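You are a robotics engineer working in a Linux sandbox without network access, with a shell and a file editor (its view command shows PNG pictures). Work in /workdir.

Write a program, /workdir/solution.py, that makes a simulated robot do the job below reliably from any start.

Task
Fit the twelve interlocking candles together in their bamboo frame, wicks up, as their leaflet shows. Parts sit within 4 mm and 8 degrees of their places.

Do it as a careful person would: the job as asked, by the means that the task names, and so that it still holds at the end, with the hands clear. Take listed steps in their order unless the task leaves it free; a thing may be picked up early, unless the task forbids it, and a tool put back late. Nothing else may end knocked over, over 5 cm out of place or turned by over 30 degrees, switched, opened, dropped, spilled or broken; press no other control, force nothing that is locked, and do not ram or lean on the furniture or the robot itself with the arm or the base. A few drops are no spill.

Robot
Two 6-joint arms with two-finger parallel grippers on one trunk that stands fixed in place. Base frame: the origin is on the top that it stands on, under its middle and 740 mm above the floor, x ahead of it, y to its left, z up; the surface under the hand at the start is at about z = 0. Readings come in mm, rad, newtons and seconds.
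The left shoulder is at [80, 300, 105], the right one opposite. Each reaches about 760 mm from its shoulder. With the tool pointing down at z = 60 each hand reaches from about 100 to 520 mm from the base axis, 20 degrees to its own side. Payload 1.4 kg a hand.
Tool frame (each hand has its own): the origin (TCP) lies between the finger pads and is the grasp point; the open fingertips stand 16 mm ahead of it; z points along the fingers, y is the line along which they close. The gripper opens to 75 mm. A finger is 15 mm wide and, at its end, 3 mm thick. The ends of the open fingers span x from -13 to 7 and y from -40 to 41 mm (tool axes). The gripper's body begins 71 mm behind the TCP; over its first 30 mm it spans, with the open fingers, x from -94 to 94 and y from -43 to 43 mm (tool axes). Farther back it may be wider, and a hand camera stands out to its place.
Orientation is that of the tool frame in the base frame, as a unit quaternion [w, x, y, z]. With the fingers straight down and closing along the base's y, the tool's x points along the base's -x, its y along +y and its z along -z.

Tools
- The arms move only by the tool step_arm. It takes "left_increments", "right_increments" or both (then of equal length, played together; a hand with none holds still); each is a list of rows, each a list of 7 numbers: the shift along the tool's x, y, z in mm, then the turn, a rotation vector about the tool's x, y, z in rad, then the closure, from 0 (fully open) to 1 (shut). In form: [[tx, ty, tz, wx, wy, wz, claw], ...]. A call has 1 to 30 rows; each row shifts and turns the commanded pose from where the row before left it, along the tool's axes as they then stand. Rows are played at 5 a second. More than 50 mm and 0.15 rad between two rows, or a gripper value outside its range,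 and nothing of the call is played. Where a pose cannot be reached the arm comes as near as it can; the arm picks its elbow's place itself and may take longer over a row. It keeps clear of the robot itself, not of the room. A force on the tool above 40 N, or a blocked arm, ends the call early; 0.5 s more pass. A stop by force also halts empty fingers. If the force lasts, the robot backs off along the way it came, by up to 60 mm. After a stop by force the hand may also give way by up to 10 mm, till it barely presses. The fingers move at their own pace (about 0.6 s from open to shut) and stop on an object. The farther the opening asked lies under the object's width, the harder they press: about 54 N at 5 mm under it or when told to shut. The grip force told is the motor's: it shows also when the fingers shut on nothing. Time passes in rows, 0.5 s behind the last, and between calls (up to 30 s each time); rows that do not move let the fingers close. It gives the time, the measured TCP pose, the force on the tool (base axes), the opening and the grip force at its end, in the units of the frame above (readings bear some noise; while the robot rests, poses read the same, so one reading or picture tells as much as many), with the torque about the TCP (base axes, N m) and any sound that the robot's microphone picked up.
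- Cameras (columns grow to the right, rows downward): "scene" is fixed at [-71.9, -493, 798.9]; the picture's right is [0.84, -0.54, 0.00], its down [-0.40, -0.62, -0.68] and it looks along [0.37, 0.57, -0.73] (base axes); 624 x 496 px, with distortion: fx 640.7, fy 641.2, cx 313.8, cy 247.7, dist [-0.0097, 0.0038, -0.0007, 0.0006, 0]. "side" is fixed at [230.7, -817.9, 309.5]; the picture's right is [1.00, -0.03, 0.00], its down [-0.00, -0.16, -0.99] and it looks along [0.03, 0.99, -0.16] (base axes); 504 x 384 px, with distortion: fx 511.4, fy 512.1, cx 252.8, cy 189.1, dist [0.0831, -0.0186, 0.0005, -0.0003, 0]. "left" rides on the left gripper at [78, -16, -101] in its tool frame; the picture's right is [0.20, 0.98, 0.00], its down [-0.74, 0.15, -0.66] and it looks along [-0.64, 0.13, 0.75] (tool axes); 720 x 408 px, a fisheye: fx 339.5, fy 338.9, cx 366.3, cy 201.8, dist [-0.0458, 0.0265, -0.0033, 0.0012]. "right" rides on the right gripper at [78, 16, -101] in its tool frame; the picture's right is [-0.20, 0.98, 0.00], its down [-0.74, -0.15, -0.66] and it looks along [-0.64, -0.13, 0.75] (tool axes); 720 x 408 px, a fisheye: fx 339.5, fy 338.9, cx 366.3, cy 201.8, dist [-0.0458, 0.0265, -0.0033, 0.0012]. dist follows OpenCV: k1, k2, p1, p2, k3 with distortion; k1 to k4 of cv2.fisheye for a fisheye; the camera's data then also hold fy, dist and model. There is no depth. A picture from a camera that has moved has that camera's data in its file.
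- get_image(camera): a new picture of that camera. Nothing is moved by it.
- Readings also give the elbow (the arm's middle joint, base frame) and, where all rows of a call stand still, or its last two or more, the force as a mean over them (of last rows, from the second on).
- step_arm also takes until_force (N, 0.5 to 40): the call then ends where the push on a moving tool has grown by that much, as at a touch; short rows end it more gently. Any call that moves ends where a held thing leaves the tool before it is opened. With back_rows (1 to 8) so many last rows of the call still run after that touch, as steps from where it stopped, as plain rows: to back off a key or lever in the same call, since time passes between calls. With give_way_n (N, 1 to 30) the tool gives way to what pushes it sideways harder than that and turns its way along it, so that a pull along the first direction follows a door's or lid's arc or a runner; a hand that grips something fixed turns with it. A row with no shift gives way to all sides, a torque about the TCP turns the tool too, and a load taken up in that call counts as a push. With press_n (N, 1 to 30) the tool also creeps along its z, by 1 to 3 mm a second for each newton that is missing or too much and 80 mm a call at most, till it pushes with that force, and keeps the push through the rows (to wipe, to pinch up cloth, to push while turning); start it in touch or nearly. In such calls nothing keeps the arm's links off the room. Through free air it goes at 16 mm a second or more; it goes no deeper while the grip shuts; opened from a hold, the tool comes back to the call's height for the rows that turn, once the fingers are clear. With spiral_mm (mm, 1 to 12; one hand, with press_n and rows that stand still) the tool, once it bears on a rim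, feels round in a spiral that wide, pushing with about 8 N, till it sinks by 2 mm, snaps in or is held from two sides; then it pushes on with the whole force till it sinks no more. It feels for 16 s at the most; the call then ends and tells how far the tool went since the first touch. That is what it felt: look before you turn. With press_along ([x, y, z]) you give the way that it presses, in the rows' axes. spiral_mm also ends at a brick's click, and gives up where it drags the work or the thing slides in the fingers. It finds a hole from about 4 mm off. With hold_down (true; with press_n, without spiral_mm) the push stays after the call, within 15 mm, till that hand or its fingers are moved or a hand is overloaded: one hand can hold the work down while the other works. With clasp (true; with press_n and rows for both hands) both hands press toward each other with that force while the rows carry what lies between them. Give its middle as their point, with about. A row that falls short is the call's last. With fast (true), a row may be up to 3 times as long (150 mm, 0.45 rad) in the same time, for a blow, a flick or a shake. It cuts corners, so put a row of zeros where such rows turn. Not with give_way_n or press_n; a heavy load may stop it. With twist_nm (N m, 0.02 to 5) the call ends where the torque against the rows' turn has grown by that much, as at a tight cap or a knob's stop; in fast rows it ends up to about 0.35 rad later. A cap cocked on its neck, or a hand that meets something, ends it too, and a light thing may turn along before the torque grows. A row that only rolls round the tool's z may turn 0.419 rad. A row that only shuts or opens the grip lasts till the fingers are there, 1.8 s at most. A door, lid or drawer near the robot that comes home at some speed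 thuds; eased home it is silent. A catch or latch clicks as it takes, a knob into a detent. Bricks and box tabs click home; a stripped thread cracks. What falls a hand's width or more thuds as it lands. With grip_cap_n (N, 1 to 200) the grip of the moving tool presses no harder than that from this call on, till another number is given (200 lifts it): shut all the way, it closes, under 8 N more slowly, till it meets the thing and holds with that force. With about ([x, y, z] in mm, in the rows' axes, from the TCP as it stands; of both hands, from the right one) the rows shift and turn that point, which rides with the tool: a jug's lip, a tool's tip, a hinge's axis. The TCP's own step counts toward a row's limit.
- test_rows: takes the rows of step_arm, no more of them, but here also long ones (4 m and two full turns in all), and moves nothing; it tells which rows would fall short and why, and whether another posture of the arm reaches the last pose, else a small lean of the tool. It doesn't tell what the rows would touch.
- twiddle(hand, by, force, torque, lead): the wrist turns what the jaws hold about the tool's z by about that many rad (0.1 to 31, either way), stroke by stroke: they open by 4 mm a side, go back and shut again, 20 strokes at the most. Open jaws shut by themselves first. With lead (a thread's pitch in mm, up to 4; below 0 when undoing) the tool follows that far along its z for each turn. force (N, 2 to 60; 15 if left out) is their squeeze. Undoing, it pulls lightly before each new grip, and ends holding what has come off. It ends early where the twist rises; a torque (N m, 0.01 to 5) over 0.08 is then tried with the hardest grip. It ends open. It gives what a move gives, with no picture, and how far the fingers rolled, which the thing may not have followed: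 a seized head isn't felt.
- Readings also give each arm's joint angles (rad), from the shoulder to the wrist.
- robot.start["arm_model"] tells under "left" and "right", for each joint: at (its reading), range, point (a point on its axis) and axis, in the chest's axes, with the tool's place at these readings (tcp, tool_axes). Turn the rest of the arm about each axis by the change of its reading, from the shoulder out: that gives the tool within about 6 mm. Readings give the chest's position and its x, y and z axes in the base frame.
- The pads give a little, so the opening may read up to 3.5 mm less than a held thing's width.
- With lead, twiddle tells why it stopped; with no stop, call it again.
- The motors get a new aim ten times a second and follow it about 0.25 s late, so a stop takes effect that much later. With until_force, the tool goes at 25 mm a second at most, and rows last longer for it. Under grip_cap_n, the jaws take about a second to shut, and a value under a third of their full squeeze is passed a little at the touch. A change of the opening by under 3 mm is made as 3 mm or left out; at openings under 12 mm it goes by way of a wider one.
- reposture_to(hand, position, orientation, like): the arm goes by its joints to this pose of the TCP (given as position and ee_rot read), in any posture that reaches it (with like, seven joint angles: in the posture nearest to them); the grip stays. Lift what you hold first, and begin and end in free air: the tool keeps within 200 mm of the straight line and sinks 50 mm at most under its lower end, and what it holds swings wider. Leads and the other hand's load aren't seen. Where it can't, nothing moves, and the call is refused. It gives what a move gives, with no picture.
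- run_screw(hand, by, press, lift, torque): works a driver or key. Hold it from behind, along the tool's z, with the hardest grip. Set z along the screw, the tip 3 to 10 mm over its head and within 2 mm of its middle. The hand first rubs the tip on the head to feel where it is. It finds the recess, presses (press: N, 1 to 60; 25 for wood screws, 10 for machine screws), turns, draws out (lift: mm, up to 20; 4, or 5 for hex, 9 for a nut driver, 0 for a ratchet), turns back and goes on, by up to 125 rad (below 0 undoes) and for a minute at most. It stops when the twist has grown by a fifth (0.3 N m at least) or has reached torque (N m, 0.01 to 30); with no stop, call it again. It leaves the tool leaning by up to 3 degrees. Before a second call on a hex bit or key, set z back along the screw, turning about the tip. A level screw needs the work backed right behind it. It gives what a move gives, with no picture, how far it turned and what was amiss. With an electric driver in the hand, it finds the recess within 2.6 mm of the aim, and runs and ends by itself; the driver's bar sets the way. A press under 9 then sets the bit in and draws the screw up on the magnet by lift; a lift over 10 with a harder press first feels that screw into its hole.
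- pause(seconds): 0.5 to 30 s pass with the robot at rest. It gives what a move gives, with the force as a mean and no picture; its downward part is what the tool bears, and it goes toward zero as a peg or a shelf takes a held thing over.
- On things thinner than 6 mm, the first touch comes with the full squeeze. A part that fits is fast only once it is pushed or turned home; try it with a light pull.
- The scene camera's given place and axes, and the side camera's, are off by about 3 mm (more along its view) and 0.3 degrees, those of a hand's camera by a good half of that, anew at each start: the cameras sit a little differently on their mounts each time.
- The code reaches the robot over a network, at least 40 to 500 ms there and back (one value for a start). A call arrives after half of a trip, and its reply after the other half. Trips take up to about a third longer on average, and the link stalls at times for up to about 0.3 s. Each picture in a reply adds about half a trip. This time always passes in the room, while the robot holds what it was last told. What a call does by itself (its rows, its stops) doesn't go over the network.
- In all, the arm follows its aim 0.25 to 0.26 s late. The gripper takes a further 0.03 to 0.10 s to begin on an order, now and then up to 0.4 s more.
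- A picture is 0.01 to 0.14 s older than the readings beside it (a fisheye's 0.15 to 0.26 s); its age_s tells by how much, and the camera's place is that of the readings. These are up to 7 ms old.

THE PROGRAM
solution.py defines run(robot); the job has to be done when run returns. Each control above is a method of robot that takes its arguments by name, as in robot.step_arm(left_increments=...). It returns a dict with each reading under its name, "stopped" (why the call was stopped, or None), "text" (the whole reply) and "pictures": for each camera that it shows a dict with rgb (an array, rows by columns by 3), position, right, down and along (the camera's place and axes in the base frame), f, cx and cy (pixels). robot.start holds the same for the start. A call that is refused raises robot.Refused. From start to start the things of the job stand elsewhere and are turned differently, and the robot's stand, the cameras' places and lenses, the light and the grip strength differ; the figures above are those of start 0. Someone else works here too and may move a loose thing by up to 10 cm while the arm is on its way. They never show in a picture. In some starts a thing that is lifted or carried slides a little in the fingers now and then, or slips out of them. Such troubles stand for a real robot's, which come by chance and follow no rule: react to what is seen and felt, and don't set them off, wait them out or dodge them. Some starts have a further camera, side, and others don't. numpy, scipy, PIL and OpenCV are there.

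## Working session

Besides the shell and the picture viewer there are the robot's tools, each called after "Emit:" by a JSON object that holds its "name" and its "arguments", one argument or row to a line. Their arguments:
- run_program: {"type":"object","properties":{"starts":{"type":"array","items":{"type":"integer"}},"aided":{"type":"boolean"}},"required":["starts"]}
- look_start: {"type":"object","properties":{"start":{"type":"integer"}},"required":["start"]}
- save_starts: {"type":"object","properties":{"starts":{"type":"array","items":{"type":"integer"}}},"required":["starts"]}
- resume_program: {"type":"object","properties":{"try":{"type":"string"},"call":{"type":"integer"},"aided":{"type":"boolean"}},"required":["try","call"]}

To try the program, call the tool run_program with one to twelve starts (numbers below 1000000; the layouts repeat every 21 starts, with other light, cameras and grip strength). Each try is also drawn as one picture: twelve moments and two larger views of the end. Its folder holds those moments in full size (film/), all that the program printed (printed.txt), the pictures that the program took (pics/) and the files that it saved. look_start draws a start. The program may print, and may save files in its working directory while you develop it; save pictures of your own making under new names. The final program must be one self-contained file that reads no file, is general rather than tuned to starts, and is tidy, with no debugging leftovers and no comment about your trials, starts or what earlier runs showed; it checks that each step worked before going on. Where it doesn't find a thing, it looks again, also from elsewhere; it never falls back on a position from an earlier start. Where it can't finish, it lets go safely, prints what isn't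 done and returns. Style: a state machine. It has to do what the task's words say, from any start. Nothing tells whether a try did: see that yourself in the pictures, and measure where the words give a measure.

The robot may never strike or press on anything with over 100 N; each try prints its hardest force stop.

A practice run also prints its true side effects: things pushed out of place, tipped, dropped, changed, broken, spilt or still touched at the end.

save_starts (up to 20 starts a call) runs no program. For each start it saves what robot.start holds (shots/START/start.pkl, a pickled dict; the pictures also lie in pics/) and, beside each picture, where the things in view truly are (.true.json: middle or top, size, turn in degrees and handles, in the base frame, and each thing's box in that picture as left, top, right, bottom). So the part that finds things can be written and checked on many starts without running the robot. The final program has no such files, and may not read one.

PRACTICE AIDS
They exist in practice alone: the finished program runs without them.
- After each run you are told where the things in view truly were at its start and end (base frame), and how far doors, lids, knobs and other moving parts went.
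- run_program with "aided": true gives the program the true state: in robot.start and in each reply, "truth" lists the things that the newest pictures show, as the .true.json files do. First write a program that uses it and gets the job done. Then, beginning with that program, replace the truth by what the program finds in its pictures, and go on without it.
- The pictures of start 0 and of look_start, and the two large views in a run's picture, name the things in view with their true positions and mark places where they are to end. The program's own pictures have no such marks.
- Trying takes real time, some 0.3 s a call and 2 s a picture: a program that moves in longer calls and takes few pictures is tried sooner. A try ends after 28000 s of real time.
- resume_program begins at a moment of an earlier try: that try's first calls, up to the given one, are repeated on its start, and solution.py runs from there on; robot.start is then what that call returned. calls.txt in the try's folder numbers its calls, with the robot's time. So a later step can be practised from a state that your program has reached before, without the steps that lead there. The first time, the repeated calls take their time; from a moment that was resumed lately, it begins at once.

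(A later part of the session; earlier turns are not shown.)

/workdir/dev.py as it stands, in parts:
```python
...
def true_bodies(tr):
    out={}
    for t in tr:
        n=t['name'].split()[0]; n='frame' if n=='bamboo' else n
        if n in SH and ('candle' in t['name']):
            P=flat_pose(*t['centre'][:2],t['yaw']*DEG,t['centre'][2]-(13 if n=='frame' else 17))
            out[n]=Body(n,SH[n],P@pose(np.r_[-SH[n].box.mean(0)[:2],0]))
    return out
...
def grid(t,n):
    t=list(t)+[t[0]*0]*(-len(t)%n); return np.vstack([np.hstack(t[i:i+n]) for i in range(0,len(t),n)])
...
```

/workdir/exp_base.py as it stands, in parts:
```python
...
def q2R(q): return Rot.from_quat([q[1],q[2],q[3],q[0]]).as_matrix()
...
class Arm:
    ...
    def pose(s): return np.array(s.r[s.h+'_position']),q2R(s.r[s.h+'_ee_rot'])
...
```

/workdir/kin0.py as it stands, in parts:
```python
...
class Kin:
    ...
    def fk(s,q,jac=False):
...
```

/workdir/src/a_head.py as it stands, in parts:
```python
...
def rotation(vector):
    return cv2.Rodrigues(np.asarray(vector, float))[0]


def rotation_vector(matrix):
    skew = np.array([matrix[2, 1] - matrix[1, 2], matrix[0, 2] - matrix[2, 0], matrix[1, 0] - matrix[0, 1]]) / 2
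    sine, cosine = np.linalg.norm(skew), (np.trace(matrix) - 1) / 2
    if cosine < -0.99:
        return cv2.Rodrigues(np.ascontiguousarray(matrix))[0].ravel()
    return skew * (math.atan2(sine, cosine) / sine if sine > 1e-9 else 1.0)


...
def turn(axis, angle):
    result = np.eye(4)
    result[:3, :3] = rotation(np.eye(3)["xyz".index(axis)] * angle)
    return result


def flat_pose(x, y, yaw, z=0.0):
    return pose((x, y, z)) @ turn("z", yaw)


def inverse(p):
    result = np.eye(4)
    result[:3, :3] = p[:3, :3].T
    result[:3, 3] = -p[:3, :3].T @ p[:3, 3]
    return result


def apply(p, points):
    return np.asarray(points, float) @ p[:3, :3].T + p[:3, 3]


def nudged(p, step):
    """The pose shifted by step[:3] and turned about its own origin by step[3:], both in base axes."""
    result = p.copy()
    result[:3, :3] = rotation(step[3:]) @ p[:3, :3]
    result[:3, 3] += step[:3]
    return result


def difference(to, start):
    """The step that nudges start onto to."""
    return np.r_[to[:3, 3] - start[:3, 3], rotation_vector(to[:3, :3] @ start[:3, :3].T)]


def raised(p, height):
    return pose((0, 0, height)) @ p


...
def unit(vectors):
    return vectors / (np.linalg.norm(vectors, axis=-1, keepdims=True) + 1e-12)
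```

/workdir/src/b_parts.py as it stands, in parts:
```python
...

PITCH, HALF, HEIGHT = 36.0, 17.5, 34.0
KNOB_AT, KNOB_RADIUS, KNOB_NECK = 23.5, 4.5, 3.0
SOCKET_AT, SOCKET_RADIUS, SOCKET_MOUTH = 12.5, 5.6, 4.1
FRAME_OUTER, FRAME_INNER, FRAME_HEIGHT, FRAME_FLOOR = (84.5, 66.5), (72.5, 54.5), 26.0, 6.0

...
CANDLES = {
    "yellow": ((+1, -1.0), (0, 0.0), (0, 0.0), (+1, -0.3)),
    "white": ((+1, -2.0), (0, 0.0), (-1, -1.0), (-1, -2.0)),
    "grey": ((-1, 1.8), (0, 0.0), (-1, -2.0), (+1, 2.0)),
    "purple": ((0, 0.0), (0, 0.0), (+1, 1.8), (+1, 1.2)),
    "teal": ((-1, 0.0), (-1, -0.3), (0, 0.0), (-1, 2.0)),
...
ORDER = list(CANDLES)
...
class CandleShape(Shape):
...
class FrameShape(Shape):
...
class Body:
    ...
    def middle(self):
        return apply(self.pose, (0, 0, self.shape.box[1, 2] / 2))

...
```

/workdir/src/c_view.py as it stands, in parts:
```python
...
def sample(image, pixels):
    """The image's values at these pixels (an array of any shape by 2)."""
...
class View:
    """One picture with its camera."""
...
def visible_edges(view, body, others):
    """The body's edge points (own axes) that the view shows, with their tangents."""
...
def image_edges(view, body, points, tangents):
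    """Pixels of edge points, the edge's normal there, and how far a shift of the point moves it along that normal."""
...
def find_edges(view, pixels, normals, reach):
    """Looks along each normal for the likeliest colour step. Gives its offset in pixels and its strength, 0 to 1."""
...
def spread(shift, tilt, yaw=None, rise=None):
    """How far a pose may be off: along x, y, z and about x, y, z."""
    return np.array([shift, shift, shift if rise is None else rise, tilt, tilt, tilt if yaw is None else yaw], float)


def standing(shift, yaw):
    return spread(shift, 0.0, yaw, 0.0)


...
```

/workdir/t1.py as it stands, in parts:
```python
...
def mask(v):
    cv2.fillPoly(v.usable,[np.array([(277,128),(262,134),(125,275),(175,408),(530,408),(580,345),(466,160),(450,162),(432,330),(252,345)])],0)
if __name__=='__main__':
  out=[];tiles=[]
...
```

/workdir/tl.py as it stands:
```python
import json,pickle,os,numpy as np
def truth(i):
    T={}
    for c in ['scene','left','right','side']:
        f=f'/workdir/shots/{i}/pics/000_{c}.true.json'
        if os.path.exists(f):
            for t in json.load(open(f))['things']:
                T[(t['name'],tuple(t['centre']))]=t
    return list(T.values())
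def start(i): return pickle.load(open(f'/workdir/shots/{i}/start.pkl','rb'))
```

```bash
cd /workdir; cat > t2.py <<'E'
from dev import *
from t1 import mask,pics
from kin0 import Kin,J
from exp_base import q2R
from scipy.optimize import least_squares
K=Kin(start(0),'left')
F=pickle.load(open('v/fits4.pkl','rb'))
bad={7,8,24,25,31,35,36}
View0={id(l):View(l['pic']).pose for l in pics}
NAMES=['dq']*6+['cam']*3+['base']*3+['baserot']*2+['grav']*4+['camrot']*3
SIG=np.r_[[.05]*6,[2]*3,[10]*3,[.02]*2,[.05]*4,[.03]*3]
def pred(x,l):
    q=np.array(l['r']['left_joint angles'])[J]; p,R,Jm=K.fk(q,True); T=pose(p,R)
    w=p+R@[-44,0,-150]; g=(Jm[2]+np.cross(Jm[3:].T,w-p)[:,2])/300
    dq=x[:6]+np.r_[0,x[14:16]*g[1:3],x[16:18]*g[3:5],0]
    p2,R2=K.fk(q+dq); B=pose(K.pt[0])@pose(x[9:12],rotation([x[12],x[13],0]))@pose(-K.pt[0])
    return B@pose(p2,R2)@inverse(T)@View0[id(l)]@pose(x[6:9],rotation(x[18:21]))
def solve(F,use):
    m=np.array([n in use for n in NAMES])
    def full(y): x=np.zeros(len(m)); x[m]=y; return x
    def res(y): x=full(y); return np.concatenate([difference(P,pred(x,pics[i]))*[1,1,1,200,200,200] for i,P,_ in F]+[x/SIG])
    s=least_squares(res,np.zeros(m.sum()),loss='soft_l1'); r=s.fun[:6*len(F)].reshape(-1,6); x=full(s.x)
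    print(use,'dq',x[:6]/DEG,'cam',x[6:9],'base',x[9:12],x[12:14]/DEG,'g',x[14:18]/DEG,x[18:]/DEG,'\n  rms',r.std(0)/[1,1,1,200*DEG,200*DEG,200*DEG]); return x,r
G=[f for f in F if f[0] not in bad]
for use in (['dq','cam','base'],['dq','cam','grav'],['dq','cam','base','baserot'],['dq','cam','base','grav'],['dq','cam','base','baserot','grav','camrot']): x,r=solve(G,use)
out=[]
for i,l in enumerate(pics):
    v=View(l['pic']); mask(v); v.pose=pred(x,l); B=true_bodies(truth(0))
    bs=[b for b in B.values() if np.linalg.norm(b.middle()-v.eye)<(330 if b.name=='frame' else 260) and len(visible_edges(v,b,[])[0])>40]
    f=Fit(v,bs,[standing(.4,.4*DEG)]*len(bs),spread(5,2*DEG),reaches=(8,6,4,3,2,1.5,1.5))
    if min(f.support.values())<.55: print(i,f.support)
    out.append((i,v.pose,{b.name:b.pose for b in bs}))
pickle.dump(out,open('v/fits4b.pkl','wb'))
tcp=[]
for i,P,_ in out[36:]:
    l=pics[i]; q=np.array(l['r']['left_joint angles'])[J]
    T=pose(l['r']['left_position'],q2R(l['r']['left_ee_rot'])); M=inverse(View0[id(pics[36])])@pose(pics[36]['r']['left_position'],q2R(pics[36]['r']['left_ee_rot']))
    d=difference(P@M,View0[id(l)]@M); tcp.append(np.r_[l['p'],(P@M)[:3,3],d[:3],d[3:]/DEG])
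print(np.array(tcp)[:21]); print(np.std(tcp,0))
E
python3 t2.py 2>&1 | sed 's/np.float..//g'
```

```text
['dq', 'cam', 'base'] dq [0.62 0.61 0.13 2.51 2.09 0.63] cam [0.02 0.21 0.37] base [12.08 -0.78 -0.01] [0. 0.] g [0. 0. 0. 0.] [0. 0. 0.] 
  rms [0.59 0.87 1.76 0.51 0.19 0.17]
['dq', 'cam', 'grav'] dq [-0.79  2.91  0.12  2.85  2.16 -0.77] cam [-2.59  1.56  0.19] base [0. 0. 0.] [0. 0.] g [0.51 2.64 0.58 0.  ] [0. 0. 0.] 
  rms [1.83 5.39 2.46 0.6  0.25 0.17]
['dq', 'cam', 'base', 'baserot'] dq [0.56 1.11 0.15 2.59 1.65 0.54] cam [-0.   -0.11  0.4 ] base [13.64 -0.53 -0.44] [ 0.04 -0.86] g [0. 0. 0. 0.] [0. 0. 0.] 
  rms [0.55 0.87 0.6  0.26 0.2  0.17]
['dq', 'cam', 'base', 'grav'] dq [0.62 0.07 1.51 2.9  2.09 0.63] cam [0.03 0.43 0.48] base [12.2  -0.91 -1.82] [0. 0.] g [-0.35  2.01  0.92  0.22] [0. 0. 0.] 
  rms [0.57 0.84 1.69 0.51 0.2  0.17]
['dq', 'cam', 'base', 'baserot', 'grav', 'camrot'] dq [0.56 0.87 0.12 2.87 1.66 0.53] cam [-0.02  0.11  0.45] base [13.81 -0.7  -1.63] [ 0.01 -0.87] g [-0.17  0.13  1.77  0.3 ] [-0.09  0.01 -0.02] 
  rms [0.54 0.83 0.55 0.27 0.2  0.17]
[[341.   -19.    70.   346.83 -11.08  67.56   5.33   9.32  -4.04   4.33   0.53   0.03]
 [342.   -19.    70.   347.44 -10.9   67.56   4.85   9.02  -3.84   4.34   0.52  -0.01]
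 [343.   -19.    70.   348.7  -12.04  68.32   4.89   8.95  -4.2    4.29   0.51   0.02]
 [344.   -19.    70.   349.57 -11.93  68.05   4.92   8.62  -4.22   4.25   0.54   0.01]
 [345.   -19.    70.   350.47 -11.98  67.78   4.93   8.53  -3.99   4.26   0.5    0.04]
 [346.   -19.    70.   352.14 -12.74  67.57   4.42   8.85  -3.96   4.26   0.49   0.06]
 [345.   -19.    70.   352.25 -12.7   67.36   5.16   8.95  -4.34   4.29   0.53   0.11]
 [344.   -19.    70.   351.02 -11.44  65.75   5.87   9.77  -4.65   4.3    0.58   0.16]
 [343.   -19.    70.   349.08  -9.69  65.51   5.99   9.82  -4.64   4.41   0.64   0.2 ]
 [342.   -19.    70.   348.58  -9.2   65.43   6.15  10.53  -4.78   4.41   0.66   0.24]
 [341.   -19.    70.   347.74  -8.98  65.39   6.34  10.68  -4.6    4.43   0.64   0.27]
 [340.   -19.    70.   346.32  -8.51  65.17   6.21  10.86  -4.55   4.4    0.6    0.24]
 [339.   -19.    70.   345.26  -8.04  64.92   6.37  10.74  -4.3    4.38   0.62   0.21]
 [338.   -19.    70.   344.57  -9.01  65.04   6.5   10.79  -4.75   4.39   0.61   0.23]
 [337.   -19.    70.   343.7   -8.69  65.95   6.29  10.62  -4.44   4.39   0.65   0.27]
 [336.   -19.    70.   342.57  -8.08  65.76   6.44  10.9   -4.48   4.39   0.61   0.23]
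 [337.   -19.    70.   343.24  -8.84  66.67   6.38  10.54  -4.21   4.36   0.58   0.26]
 [338.   -19.    70.   344.22  -9.78  67.81   5.85  10.13  -3.88   4.31   0.55   0.19]
 [339.   -19.    70.   345.42 -10.98  68.51   5.7    9.48  -4.05   4.28   0.46   0.08]
 [340.   -19.    70.   345.86 -11.32  67.78   5.44   9.27  -3.79   4.25   0.49   0.08]
 [340.   -18.    70.   345.63 -10.96  67.55   5.18   9.03  -4.12   4.31   0.52   0.03]]
[1.75 1.75 1.75 2.   1.82 2.11 0.67 0.65 0.29 0.05 0.06 0.1 ]
```

```bash
cd /workdir
cat > ba.py <<'E'
from dev import *
import scipy.sparse as sp, scipy.sparse.linalg as spl
def adjust(views,B,truthB,iters=3,show=True):
    """views: list of (View,[names]); B: dict name->Body (shared)"""
    G=globals()
    GP=['HALF','HEIGHT','KNOB_AT','KNOB_RADIUS','SOCKET_AT','SOCKET_RADIUS','ox','oy','ix','iy','FRAME_HEIGHT','FRAME_FLOOR','bias']
    OP=[(n,i) for n in ORDER for i in range(4) if CANDLES[n][i][0]]
    bn=list(B); nv=len(views); o1=6*nv; o2=o1+3*len(bn); N=o2+len(GP)+len(OP); bias=0
    for it in range(iters):
        A=np.zeros((N,N)); b=np.zeros(N); allr=[]
        for vi,(v,names) in enumerate(views):
            bs=[B[n] for n in names]
            for body in bs:
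                P,T=visible_edges(v,body,bs)
                if len(P)<5: continue
                w,px,nr,sl=image_edges(v,body,P,T); off,st=find_edges(v,px,nr,[4,2.5,2,1.5,1.5,1.5][it])
                Jm=np.zeros((len(P),N)); Jm[:,6*vi:6*vi+6]=-np.c_[sl,np.cross(w-v.eye,sl)]
                k=o1+3*bn.index(body.name); Jm[:,k:k+3]=np.c_[sl[:,:2],np.cross(w-body.pose[:3,3],sl)[:,2]]
                s=sl@body.pose[:3,:3]; g=lambda n:o2+GP.index(n)
                lum=lambda d:np.log(sample(v.image,px+nr*(off[:,None]+d)).mean(1)+5)
                Jm[:,g('bias')]=np.clip(lum(2)-lum(-2),-1.5,1.5)
                if body.name=='frame':
                    for nm,ax,val in (('ox',0,G['FRAME_OUTER'][0]),('oy',1,G['FRAME_OUTER'][1]),('ix',0,G['FRAME_INNER'][0]),('iy',1,G['FRAME_INNER'][1])):
                        Jm[:,g(nm)]=(abs(abs(P[:,ax])-val)<1e-6)*np.sign(P[:,ax])*s[:,ax]
                    for nm in ('FRAME_HEIGHT','FRAME_FLOOR'): Jm[:,g(nm)]=(abs(P[:,2]-G[nm])<1e-6)*s[:,2]
                else:
                    Jm[:,g('HEIGHT')]=(abs(P[:,2]-G['HEIGHT'])<1e-6)*s[:,2]
                    for ax in (0,1): Jm[:,g('HALF')]+=(abs(abs(P[:,ax])-G['HALF'])<1e-6)*np.sign(P[:,ax])*s[:,ax]
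                    for i,(kind,o) in enumerate(CANDLES[body.name]):
                        if not kind: continue
                        d=np.array([[1,0],[0,1],[-1,0],[0,-1]][i]); e=np.abs(d[::-1]); pre='KNOB' if kind>0 else 'SOCKET'
                        c=d*G[pre+'_AT']+e*o; r=P[:,:2]-c; on=abs(np.linalg.norm(r,axis=1)-G[pre+'_RADIUS'])<1e-6
                        Jm[:,g(pre+'_AT')]+=on*(s[:,:2]@d); Jm[:,g(pre+'_RADIUS')]+=on*(s[:,:2]*unit(r)).sum(1); Jm[:,o2+len(GP)+OP.index((body.name,i))]=on*(s[:,:2]@e)
                off=off-bias*Jm[:,g('bias')]
                W=st/(1+(off/[1.5,.8,.5,.4,.4,.4][it])**2)**2/.5**2; A+=Jm.T@(W[:,None]*Jm); b+=Jm.T@(W*off); allr.append(off[st>.5])
        for i,n in enumerate(bn):
            d=difference(truthB[n].pose,B[n].pose)[[0,1,5]]; w=np.array([.3,.3,.3*DEG])**-2.; k=o1+3*i
            A[range(k,k+3),range(k,k+3)]+=w; b[k:k+3]+=w*d
        A+=np.eye(N)*1e-1; x=np.linalg.solve(A,b); sd=np.sqrt(np.diag(np.linalg.inv(A)))
        for vi,(v,_) in enumerate(views): v.pose=nudged(v.pose,x[6*vi:6*vi+6])
        for i,n in enumerate(bn): k=o1+3*i; B[n].pose=nudged(B[n].pose,np.r_[x[k:k+2],0,0,0,x[k+2]])
        d=dict(zip(GP,x[o2:])); bias+=d['bias']
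        for n in GP:
            if n in G and n.isupper(): G[n]+=d[n]
        G['FRAME_OUTER']=(G['FRAME_OUTER'][0]+d['ox'],G['FRAME_OUTER'][1]+d['oy']); G['FRAME_INNER']=(G['FRAME_INNER'][0]+d['ix'],G['FRAME_INNER'][1]+d['iy'])
        for (n,i),dx in zip(OP,x[o2+len(GP):]): s=list(CANDLES[n]); s[i]=(s[i][0],s[i][1]+dx); CANDLES[n]=tuple(s)
        import dev
        for n in GP+['FRAME_OUTER','FRAME_INNER']:
            if n in G and n.isupper(): setattr(dev,n,G[n])
        for n in B: B[n].shape=FrameShape() if n=='frame' else CandleShape(CANDLES[n])
        allr=np.concatenate(allr); print('mad',round(np.median(abs(allr)),3),'bias',round(bias,3),{n:np.round(G[n],2).tolist() for n in GP+['FRAME_OUTER','FRAME_INNER'] if n in G and n.isupper()})
    print(sd[o2:o2+len(GP)])
    for n in ORDER: print(n,[(k,round(float(o),2)) for k,o in CANDLES[n]])
if __name__=='__main__':
    from t1 import mask,pics
    F=pickle.load(open('v/fits4b.pkl','rb')); B=true_bodies(truth(0)); views=[]
    for i,P,bs in F[:38]:
        v=View(pics[i]['pic']); mask(v); v.pose=P; views.append((v,list(bs)))
    adjust(views,B,true_bodies(truth(0)),6)
E
sed -i 's/(72.5, 54.5), 26.0, 6.0/(72.5, 54.5), 26.0, 10.0/' src/b_parts.py; python3 ba.py
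```

```text
mad 0.507 bias -0.102 {'HALF': 17.45, 'HEIGHT': 33.66, 'KNOB_AT': 23.55, 'KNOB_RADIUS': 4.38, 'SOCKET_AT': 12.41, 'SOCKET_RADIUS': 5.44, 'FRAME_HEIGHT': 25.76, 'FRAME_FLOOR': 9.63, 'FRAME_OUTER': [84.22, 66.31], 'FRAME_INNER': [72.64, 54.51]}
mad 0.227 bias -0.103 {'HALF': 17.44, 'HEIGHT': 33.55, 'KNOB_AT': 23.56, 'KNOB_RADIUS': 4.35, 'SOCKET_AT': 12.4, 'SOCKET_RADIUS': 5.42, 'FRAME_HEIGHT': 25.56, 'FRAME_FLOOR': 9.56, 'FRAME_OUTER': [84.19, 66.28], 'FRAME_INNER': [72.66, 54.51]}
mad 0.192 bias -0.101 {'HALF': 17.43, 'HEIGHT': 33.54, 'KNOB_AT': 23.56, 'KNOB_RADIUS': 4.33, 'SOCKET_AT': 12.4, 'SOCKET_RADIUS': 5.42, 'FRAME_HEIGHT': 25.51, 'FRAME_FLOOR': 9.63, 'FRAME_OUTER': [84.17, 66.28], 'FRAME_INNER': [72.65, 54.52]}
mad 0.176 bias -0.099 {'HALF': 17.43, 'HEIGHT': 33.55, 'KNOB_AT': 23.56, 'KNOB_RADIUS': 4.32, 'SOCKET_AT': 12.4, 'SOCKET_RADIUS': 5.42, 'FRAME_HEIGHT': 25.51, 'FRAME_FLOOR': 9.71, 'FRAME_OUTER': [84.16, 66.28], 'FRAME_INNER': [72.65, 54.53]}
mad 0.171 bias -0.098 {'HALF': 17.42, 'HEIGHT': 33.55, 'KNOB_AT': 23.56, 'KNOB_RADIUS': 4.31, 'SOCKET_AT': 12.4, 'SOCKET_RADIUS': 5.42, 'FRAME_HEIGHT': 25.51, 'FRAME_FLOOR': 9.78, 'FRAME_OUTER': [84.16, 66.28], 'FRAME_INNER': [72.66, 54.54]}
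mad 0.169 bias -0.098 {'HALF': 17.42, 'HEIGHT': 33.55, 'KNOB_AT': 23.55, 'KNOB_RADIUS': 4.31, 'SOCKET_AT': 12.4, 'SOCKET_RADIUS': 5.42, 'FRAME_HEIGHT': 25.5, 'FRAME_FLOOR': 9.85, 'FRAME_OUTER': [84.16, 66.28], 'FRAME_INNER': [72.66, 54.54]}
[0.01 0.03 0.02 0.01 0.02 0.01 0.04 0.03 0.04 0.03 0.04 0.08 0.01]
yellow [(1, -1.8), (0, 0.0), (0, 0.0), (1, -0.12)]
white [(1, -1.9), (0, 0.0), (-1, -1.61), (-1, -1.77)]
grey [(-1, 1.9), (0, 0.0), (-1, -1.62), (1, 1.74)]
purple [(0, 0.0), (0, 0.0), (1, 1.77), (1, 1.77)]
teal [(-1, 0.03), (-1, 0.02), (0, 0.0), (-1, 1.83)]
pink [(-1, 1.73), (1, -1.73), (1, -0.03), (1, 1.77)]
green [(1, -1.64), (-1, 1.75), (1, 1.72), (1, -1.65)]
orange [(0, 0.0), (-1, 1.2), (-1, -1.5), (-1, 0.0)]
blue [(1, -1.77), (1, 1.79), (0, 0.0), (0, 0.0)]
brown [(-1, 1.74), (-1, 1.81), (-1, -1.77), (0, 0.0)]
red [(1, -0.04), (-1, -1.79), (1, 1.76), (0, 0.0)]
black [(0, 0.0), (1, -0.0), (-1, 0.04), (0, 0.0)]
```

```bash
cd /workdir; python3 - <<'E'
import re
s=open('src/b_parts.py').read()
a=s.index('PITCH, HALF'); b=s.index('ORDER = ')
s=s[:a]+'''PITCH, HALF, HEIGHT = 36.0, 17.43, 33.6
KNOB_AT, KNOB_RADIUS, KNOB_NECK = 23.57, 4.32, 3.0
SOCKET_AT, SOCKET_RADIUS, SOCKET_MOUTH = 12.42, 5.42, 4.1
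FRAME_OUTER, FRAME_INNER, FRAME_HEIGHT, FRAME_FLOOR = (84.2, 66.3), (72.62, 54.56), 25.5, 10.0

# The leaflet's picture from above, row by row, which is also the order of its steps. The sides are
# right, up, left, down: a knob (+1), a socket (-1) or flat (0), and its place along x or y.
CANDLES = {
    "yellow": ((+1, -1.8), (0, 0.0), (0, 0.0), (+1, 0.0)),
    "white": ((+1, -1.8), (0, 0.0), (-1, -1.8), (-1, -1.8)),
    "grey": ((-1, 1.8), (0, 0.0), (-1, -1.8), (+1, 1.8)),
    "purple": ((0, 0.0), (0, 0.0), (+1, 1.8), (+1, 1.8)),
    "teal": ((-1, 0.0), (-1, 0.0), (0, 0.0), (-1, 1.8)),
    "pink": ((-1, 1.8), (+1, -1.8), (+1, 0.0), (+1, 1.8)),
    "green": ((+1, -1.8), (-1, 1.8), (+1, 1.8), (+1, -1.8)),
    "orange": ((0, 0.0), (-1, 1.8), (-1, -1.8), (-1, 0.0)),
    "blue": ((+1, -1.8), (+1, 1.8), (0, 0.0), (0, 0.0)),
    "brown": ((-1, 1.8), (-1, 1.8), (-1, -1.8), (0, 0.0)),
    "red": ((+1, 0.0), (-1, -1.8), (+1, 1.8), (0, 0.0)),
    "black": ((0, 0.0), (+1, 0.0), (-1, 0.0), (0, 0.0)),
}
'''+s[b:]
open('src/b_parts.py','w').write(s)
E
cat > src/d_arm.py <<'E'

# ---------------------------------------------------------------- the arms

JOINTS = [0, 1, 3, 4, 5, 6]
UPRIGHT = np.array([0.0, 0.4, 1.3, math.pi - 1.7, math.pi / 2, 0.0])
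TOOL_DOWN = turn("y", math.pi)
FULL_OPENING = 75.0


def hinge(point, axis, angle):
    result = np.eye(4)
    i, j = (axis + 1) % 3, (axis + 2) % 3
    result[i, i] = result[j, j] = math.cos(angle)
    result[j, i] = math.sin(angle)
    result[i, j] = -result[j, i]
    result[:3, 3] = point - result[:3, :3] @ point
    return result


class Linkage:
    """An arm's ideal geometry, told from the posture UPRIGHT, in which the tool points straight down."""
    AXES = (2, 1, 1, 1, 0, 2)

    def __init__(self, start, side):
        model = start["arm_model"][side]
        moved = pose(start["chest position"], np.array(start["chest axes"], float).T)
        self.limits = np.array(model["range"], float)[JOINTS]
        points, self.signs = [], np.zeros(6)
        for i, joint in enumerate(JOINTS):
            point, axis = np.array(model["point"][joint], float), unit(np.array(model["axis"][joint], float))
            points.append(apply(moved, point))
            self.signs[i] = np.sign((moved[:3, :3] @ axis)[self.AXES[i]])
            moved = moved @ pose(point, rotation(axis * (UPRIGHT[i] - model["at"][joint]))) @ pose(-point)
        self.points = np.array(points)
        self.points[:, 1] = self.points[0, 1]
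        self.points[4:] = (self.points[5, 0], self.points[0, 1], self.points[4, 2])
        self.tool = pose(apply(moved, model["tcp"])) @ TOOL_DOWN
        self.base = self.points[0]

    def links(self, angles):
        """How each link has moved from where it is in the posture UPRIGHT."""
        result, moved = [], np.eye(4)
        for point, axis, angle in zip(self.points, self.AXES, self.signs * (angles - UPRIGHT)):
            moved = moved @ hinge(point, axis, angle)
            result.append(moved)
        return result

    def forward(self, angles):
        return self.links(angles)[-1] @ self.tool

    def solve(self, tool):
        """The joint angles for a pose of the tool, whatever the joints' limits; None if it is too far."""
        moved = tool @ inverse(self.tool)
        shoulder, elbow, pitch, wrist = self.points[1:5]
        way = apply(moved, wrist) - self.base
        swing = math.atan2(way[1], way[0])
        moved = hinge(self.base, 2, -swing) @ moved
        lean, side = math.atan2(moved[0, 2], moved[2, 2]), -math.asin(np.clip(moved[1, 2], -1, 1))
        roll = math.atan2(moved[1, 0], moved[1, 1])
        plane = lambda vector: complex(vector[2], vector[0])
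        upper, fore = plane(elbow - shoulder), plane(pitch - elbow)
        span = plane(apply(moved, pitch * 0 + wrist) - shoulder) - plane(wrist - pitch) * np.exp(1j * lean)
        cosine = (abs(span) ** 2 - abs(upper) ** 2 - abs(fore) ** 2) / (2 * abs(upper) * abs(fore))
        if abs(cosine) > 1:
            return None
        bend = math.acos(cosine) - np.angle(fore / upper)
        lift = np.angle(span / (upper + fore * np.exp(1j * bend)))
        return UPRIGHT + self.signs * np.array([swing, lift, bend, lean - lift - bend, side, roll])

    def twists(self, angles, point):
        """How a pose at this point is nudged by a turn of each joint (6 by 6)."""
        columns = []
        for moved, origin, axis, sign in zip(self.links(angles), self.points, self.AXES, self.signs):
            direction = moved[:3, axis] * sign
            columns.append(np.r_[np.cross(direction, point - apply(moved, origin)), direction])
        return np.array(columns).T


class Stopped(Exception):
    """A move ended early."""


class Arm:
    """One arm, driven by its true joint angles as far as they are known.

    errors holds what the readings miss: six joint offsets, the shift and the tilt of the arm's foot,
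    and the shift of the camera on its mount. play is what the last picture showed beyond that.
    """
    ERROR_SPREAD = np.r_[np.array([1.2, 1.5, 1.5, 3.0, 3.0, 2.0]) * DEG, 10.0, 10.0, 3.0, 1.0 * DEG, 1.0 * DEG, 1.2, 1.2, 1.2]
    PLAY_SPREAD = np.array([0.2, 0.15, 0.15, 0.2, 0.3, 0.3]) * DEG

    def __init__(self, robot, side):
        self.robot, self.side = robot, side
        self.linkage = Linkage(robot.start, side)
        self.errors, self.play = np.zeros(len(self.ERROR_SPREAD)), np.zeros(6)
        self.read(robot.start)
        self.command, self.closure = self.measured.copy(), 1 - self.width / FULL_OPENING
        self.mount = None

    def read(self, reply):
        w, *vector = unit(np.array(reply[self.side + "_ee_rot"], float))
        size = np.linalg.norm(vector)
        self.reading = pose(reply[self.side + "_position"], rotation(np.array(vector) / size * 2 * math.atan2(size, w)))
        self.measured = self.linkage.solve(self.reading)
        self.width = float(reply[self.side + "_width"])
        self.force = np.array(reply[self.side + "_ft_force"], float)

    def foot(self):
        """Takes the ideal arm to where it truly stands."""
        base = self.linkage.base
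        return pose(base + self.errors[6:9], rotation(np.r_[self.errors[9:11], 0.0])) @ pose(-base)

    def angles(self):
        return self.measured + self.errors[:6] + self.play

    def tool(self, angles=None):
        return self.foot() @ self.linkage.forward(self.angles() if angles is None else angles)

    def lens(self):
        """The camera's pose in the tool's axes."""
        return pose(self.errors[11:14]) @ self.mount

    def slack(self, angles):
        """How far the joint that is nearest to its end still is from it."""
        read = angles - self.errors[:6]
        return min((read - self.linkage.limits[:, 0]).min(), (self.linkage.limits[:, 1] - read).min())

    def solve(self, tool, margin=0.03):
        """True joint angles for a pose of the tool, or None if the joints don't allow it."""
        angles = self.linkage.solve(inverse(self.foot()) @ tool)
        return angles if angles is not None and self.slack(angles) >= margin else None

    def solve_leaning(self, tool, most=45 * DEG):
        """Like solve, but leans the tool outward as far as the wrist needs it."""
        way = tool[:3, 3] - self.linkage.base
        axis = unit(np.array([way[1], -way[0], 0.0]))
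        for lean in np.arange(0, most + 1e-6, 1.5 * DEG):
            angles = self.solve(nudged(tool, np.r_[0, 0, 0, axis * lean]))
            if angles is not None:
                return angles
        return None

    def play_rows(self, commands, opening=None, **options):
        """Plays one row for each set of commanded joint angles; raises Stopped if that ends early."""
        if opening is not None:
            self.closure = float(np.clip(1 - opening / FULL_OPENING, 0, 1))
        for first in range(0, len(commands), 30):
            rows, before = [], self.linkage.forward(self.command)
            for self.command in commands[first:first + 30]:
                after = self.linkage.forward(self.command)
                step = inverse(before) @ after
                rows.append([*map(float, step[:3, 3]), *map(float, rotation_vector(step[:3, :3])), self.closure])
                before = after
            reply = self.robot.step_arm(**{self.side + "_increments": rows}, **options)
            self.read(reply)
            trouble = reply["stopped"] or next((key for key in reply if "out of reach" in key), None)
            if trouble:
                self.command = self.measured.copy()
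                raise Stopped(trouble)

    def rows_through(self, commands, pace):
        """Cuts the way through these commanded joint angles into rows of at most pace mm."""
        rows, before = [], self.command
        for after in commands:
            after = np.clip(after, self.linkage.limits[:, 0] + 0.004, self.linkage.limits[:, 1] - 0.004)
            count = 1
            while True:
                part = np.linspace(before, after, count + 1)
                poses = [self.linkage.forward(angles) for angles in part]
                steps = np.array([difference(b, a) for a, b in zip(poses, poses[1:])])
                excess = max(np.linalg.norm(steps[:, :3], axis=1).max() / pace, np.linalg.norm(steps[:, 3:], axis=1).max() / 0.14)
                if excess <= 1:
                    break
                count = max(count + 1, int(count * excess))
            rows += list(part[1:])
            before = after
        return rows

    def move(self, way, pace=40.0, opening=None, rest=1, **options):
        """Goes through these true joint angles."""
        rows = self.rows_through([angles - self.errors[:6] - self.play for angles in way], pace)
        self.play_rows(rows + rows[-1:] * rest, opening, **options)

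    def set_opening(self, opening, **options):
        self.play_rows([self.command] * 2, opening, **options)

E
sed -i 's/pitch \* 0 + wrist/wrist/' src/d_arm.py
cat > rec.py <<'E'

import pickle as _pickle
class Recorder:
    def __init__(s,robot):
        s._r=robot; s.start=robot.start; s.Refused=robot.Refused; s.log=[('start',{},robot.start,'')]; s.tag=''
    def __getattr__(s,n):
        def f(**k):
            r=getattr(s._r,n)(**k); s.log.append((n,k,r,s.tag)); return r
        return f
    def save(s):
        import cv2
        out=[]
        for n,k,r,t in s.log:
            r=dict(r)
            if 'pictures' in r: r['pictures']={c:{a:(cv2.imencode('.png',b)[1] if a=='rgb' else b) for a,b in p.items()} for c,p in r['pictures'].items()}
            out.append((n,k,r,t))
        _pickle.dump(out,open('log.pkl','wb'))
E
cat >> dev.py <<'E'
def loadlog(run):
    d=glob.glob(f'/workdir/runs/{run}*')[0]; L=pickle.load(open(d+'/log.pkl','rb'))
    for n,k,r,t in L:
        for p in r.get('pictures',{}).values(): p['rgb']=cv2.imdecode(p['rgb'],1)
    return L
class Fake:
    def __init__(s,st): s.start=st
E
python3 - <<'E'
from dev import *
for side in ('left','right'):
    a=Arm(Fake(start(0)),side); print(a.linkage.points,a.linkage.signs,a.linkage.tool[:3,3],a.measured,start(0)[side+'_joint angles'])
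    rng=np.random.default_rng(0); e=0
    for i in range(200):
        q=UPRIGHT+rng.uniform(-.5,.5,6); e=max(e,abs(a.linkage.solve(a.linkage.forward(q))-q).max())
    print(e)
    M=inverse(a.reading)@View(start(0)['pictures'][side]).pose; print(M.round(3).tolist())
L=pickle.load(open('runs/004_start0/log.pkl','rb')); a=Arm(Fake(start(0)),'left'); E=[]
for l in L: a.read(l['r']); E.append(a.measured-np.array(l['r']['left_joint angles'])[JOINTS])
print(np.mean(E,0)*1e3,np.std(E,0)*1e3)
E
```

```text
[[ 60.   300.1   64.1 ]
 [ 80.   300.1  105.  ]
 [182.83 300.1  348.17]
 [433.53 300.1  376.1 ]
 [433.5  300.1  302.12]
 [433.5  300.1  302.12]] [-1.  1.  1.  1.  1.  1.] [389.47 300.06 135.8 ] [0.   0.43 1.33 1.38 1.56 0.01] [0.003, 0.429, 0.0, 1.33, 1.374, 1.566, 0.009]
2.7755575615628914e-15
[[0.201, -0.737, -0.645, 78.087], [0.98, 0.152, 0.133, -15.333], [0.0, -0.658, 0.753, -100.836], [0.0, 0.0, 0.0, 1.0]]
[[  60.   -299.9    64.1 ]
 [  80.   -299.9   105.  ]
 [ 182.83 -299.9   348.16]
 [ 433.47 -299.9   376.17]
 [ 433.46 -299.9   302.17]
 [ 433.46 -299.9   302.17]] [ 1.  1.  1.  1. -1. -1.] [ 389.5  -299.84  135.85] [0.   0.44 1.27 1.44 1.56 0.01] [0.003, 0.435, 0.0, 1.267, 1.442, 1.566, 0.009]
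3.3306690738754696e-15
[[-0.203, -0.737, -0.645, 77.397], [0.979, -0.151, -0.135, 16.138], [0.002, -0.659, 0.752, -99.995], [0.0, 0.0, 0.0, 1.0]]
[ 0.06  0.24 -0.67  0.28 -0.66  0.04] [0.62 1.21 2.03 1.51 0.86 0.94]
```

```bash
cd /workdir; cat > mk.sh <<'E'
#!/bin/bash
# mk.sh exp.py : library parts + recorder + experiment -> solution.py
cat src/[a-y]_*.py rec.py $1 > solution.py; python3 -m py_compile solution.py
E
chmod +x mk.sh; cat > e1.py <<'E'
def run(robot):
    robot=Recorder(robot)
    try:
        L,R=Arm(robot,'left'),Arm(robot,'right')
        def go(a,x,y,z,yaw,tilt=0,**k):
            q=a.solve_leaning(flat_pose(x,y,yaw*DEG,z)@turn('y',-tilt*DEG)@TOOL_DOWN); print(a.side,q)
            a.move([q],**k)
        def pic(c,tag): robot.tag=tag; robot.get_image(camera=c)
        go(R,300,-300,160,0)
        go(L,300,60,110,0)
        go(R,230,-130,140,90,40); pic('right','hand')
        go(R,250,-80,110,90,35); pic('right','hand')
        go(L,270,30,100,0); pic('right','hand')
        go(L,270,30,100,-90); pic('right','hand')
        for w in (75,55,35,0):
            L.set_opening(w); pic('left','open%d'%w); pic('right','hand')
        go(R,230,-130,140,90,40); go(R,250,-330,180,0)
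        L.set_opening(45)
        go(L,320,-5,70,-30)
        q0=L.command.copy()
        down=L.linkage.solve(raised(L.linkage.forward(q0),-5))-q0; print('down',down)
        s=np.sign(down); s[[0,4,5]]=1
        rng=np.random.default_rng(1)
        for i in range(24):
            d=rng.normal(size=6)*np.r_[.7,.7,0.3,.003,.003,.01]*(i%12>3)
            q=L.linkage.solve(nudged(L.linkage.forward(q0),d))
            A=np.array([.014,.014,.024,.024,.024,.03])
            if i<12: L.play_rows([q-s*A,q-s*A,q-s*A*.6,q-s*A*.3,q,q])
            else: L.play_rows([q+s*A*k for k in (-1,-1,.75,.75,-.55,-.55,.4,.4,-.25,-.25,.1,.1,0)])
            robot.tag=('runup' if i<12 else 'dither',q); robot.get_image(camera='left')
    finally: robot.save()
E
./mk.sh e1.py
```

```text
(no output)
```

Emit:
{"name": "run_program", "arguments": {
  "starts": [0]
}}

```text
start 0: the program crashed; ended at 13 s after 9 calls; force stops 0; side effects: none; picture: runs/005_start0/film.png
truly, at the start (base frame, mm): bamboo candle frame middle [321.0, -19.0, 13.0], turned 92.0 degrees; yellow interlocking candle middle [455.0, 35.0, 17.0], turned 72.0 degrees; white interlocking candle middle [400.0, -164.0, 17.0], turned -145.0 degrees; grey interlocking candle middle [235.0, 124.0, 17.0], turned 155.0 degrees; purple interlocking candle middle [120.0, -115.0, 17.0], turned -160.0 degrees; teal interlocking candle middle [190.0, -85.0, 17.0], turned -178.0 degrees; pink interlocking candle middle [342.0, 191.0, 17.0], turned 176.0 degrees; green interlocking candle middle [452.0, 352.0, 17.0], turned -173.0 degrees; orange interlocking candle middle [486.0, -48.0, 17.0], turned 144.0 degrees; blue interlocking candle middle [183.0, 22.0, 17.0], turned 71.0 degrees; brown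 interlocking candle middle [485.0, 204.0, 17.0], turned -13.0 degrees; red interlocking candle middle [200.0, 231.0, 17.0], turned -45.0 degrees; black interlocking candle middle [230.0, 348.0, 17.0], turned 120.0 degrees; corner post middle [390.0, -290.0, 55.0], turned -90.0 degrees; corner post middle [440.0, -290.0, 55.0], turned -90.0 degrees; corner post middle [390.0, -240.0, 55.0], turned -90.0 degrees
truly, at the end (base frame, mm): bamboo candle frame middle [321.0, -19.0, 13.0], turned 92.0 degrees; yellow interlocking candle middle [455.0, 35.0, 17.0], turned 72.0 degrees; white interlocking candle middle [400.0, -164.0, 17.0], turned -145.0 degrees; grey interlocking candle middle [235.0, 124.0, 17.0], turned 155.0 degrees; purple interlocking candle middle [120.0, -115.0, 17.0], turned -160.0 degrees; teal interlocking candle middle [190.0, -85.0, 17.0], turned -178.0 degrees; pink interlocking candle middle [342.0, 191.0, 17.0], turned 176.0 degrees; green interlocking candle middle [452.0, 352.0, 17.0], turned -173.0 degrees; orange interlocking candle middle [486.0, -48.0, 17.0], turned 144.0 degrees; blue interlocking candle middle [183.0, 22.0, 17.0], turned 71.0 degrees; brown interlocking candle middle [485.0, 204.0, 17.0], turned -13.0 degrees; red interlocking candle middle [200.0, 231.0, 17.0], turned -45.0 degrees; black interlocking candle middle [230.0, 348.0, 17.0], turned 120.0 degrees; smooth mould wall middle [226.0, -265.0, 48.0], turned -90.0 degrees; smooth mould wall middle [264.0, -265.0, 48.0], turned -90.0 degrees; fluted mould wall middle [302.0, -265.0, 48.0], turned -90.0 degrees
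right [-5.72667018e-04  5.20699244e-02  1.63331920e+00  1.45620353e+00
  1.57079633e+00 -5.72667018e-04]
left [0.70168869 0.38704625 1.42064639 1.33390002 1.57079633 0.70168869]
right [ 0.51685522 -0.40653974  2.15226133  1.00280814  0.97782801 -0.93244449]
right [ 0.70129366 -0.20090793  2.11071881  0.80744981  1.11718214 -0.77016168]
left [0.81596629 0.38316739 1.4657033  1.29272197 1.57079633 0.81596629]
left [ 0.98143493  0.41203581  1.42512719  1.30442966  1.57079633 -0.5893614 ]
Traceback (most recent call last):
  File "solution.py", line 643, in run
    go(L,270,30,100,-90); pic('right','hand')
    ~~^^^^^^^^^^^^^^^^^^
  File "solution.py", line 636, in go
    a.move([q],**k)
    ~~~~~~^^^^^^^^^
  File "solution.py", line 608, in move
    self.play_rows(rows + rows[-1:] * rest, opening, **options)
    ~~~~~~~~~~~~~~^^^^^^^^^^^^^^^^^^^^^^^^^^^^^^^^^^^^^^^^^^^^^
  File "solution.py", line 585, in play_rows
    raise Stopped(trouble)
<run_path>.Stopped: left hand out of reach, approached as far as the arm can
```

```bash
cd /workdir
python3 - <<'E'
from dev import *
L=loadlog('005')
print([x for x in L[-1][2]['text'].split('\n') if 'reach' in x])
ims=[r['pictures']['right']['rgb'][:,:,::-1] for n,k,r,t in L if n=='get_image']
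cv2.imwrite('v/a.png',grid([(255*(cv2.rotate(i,cv2.ROTATE_180)/255.)**.6).astype(np.uint8) for i in ims],2))
E
```

```text
['left hand out of reach, approached as far as the arm can: row 7 (row 7: the arm would meet the other arm; short by 1.0 mm and 0.14 rad)']
```

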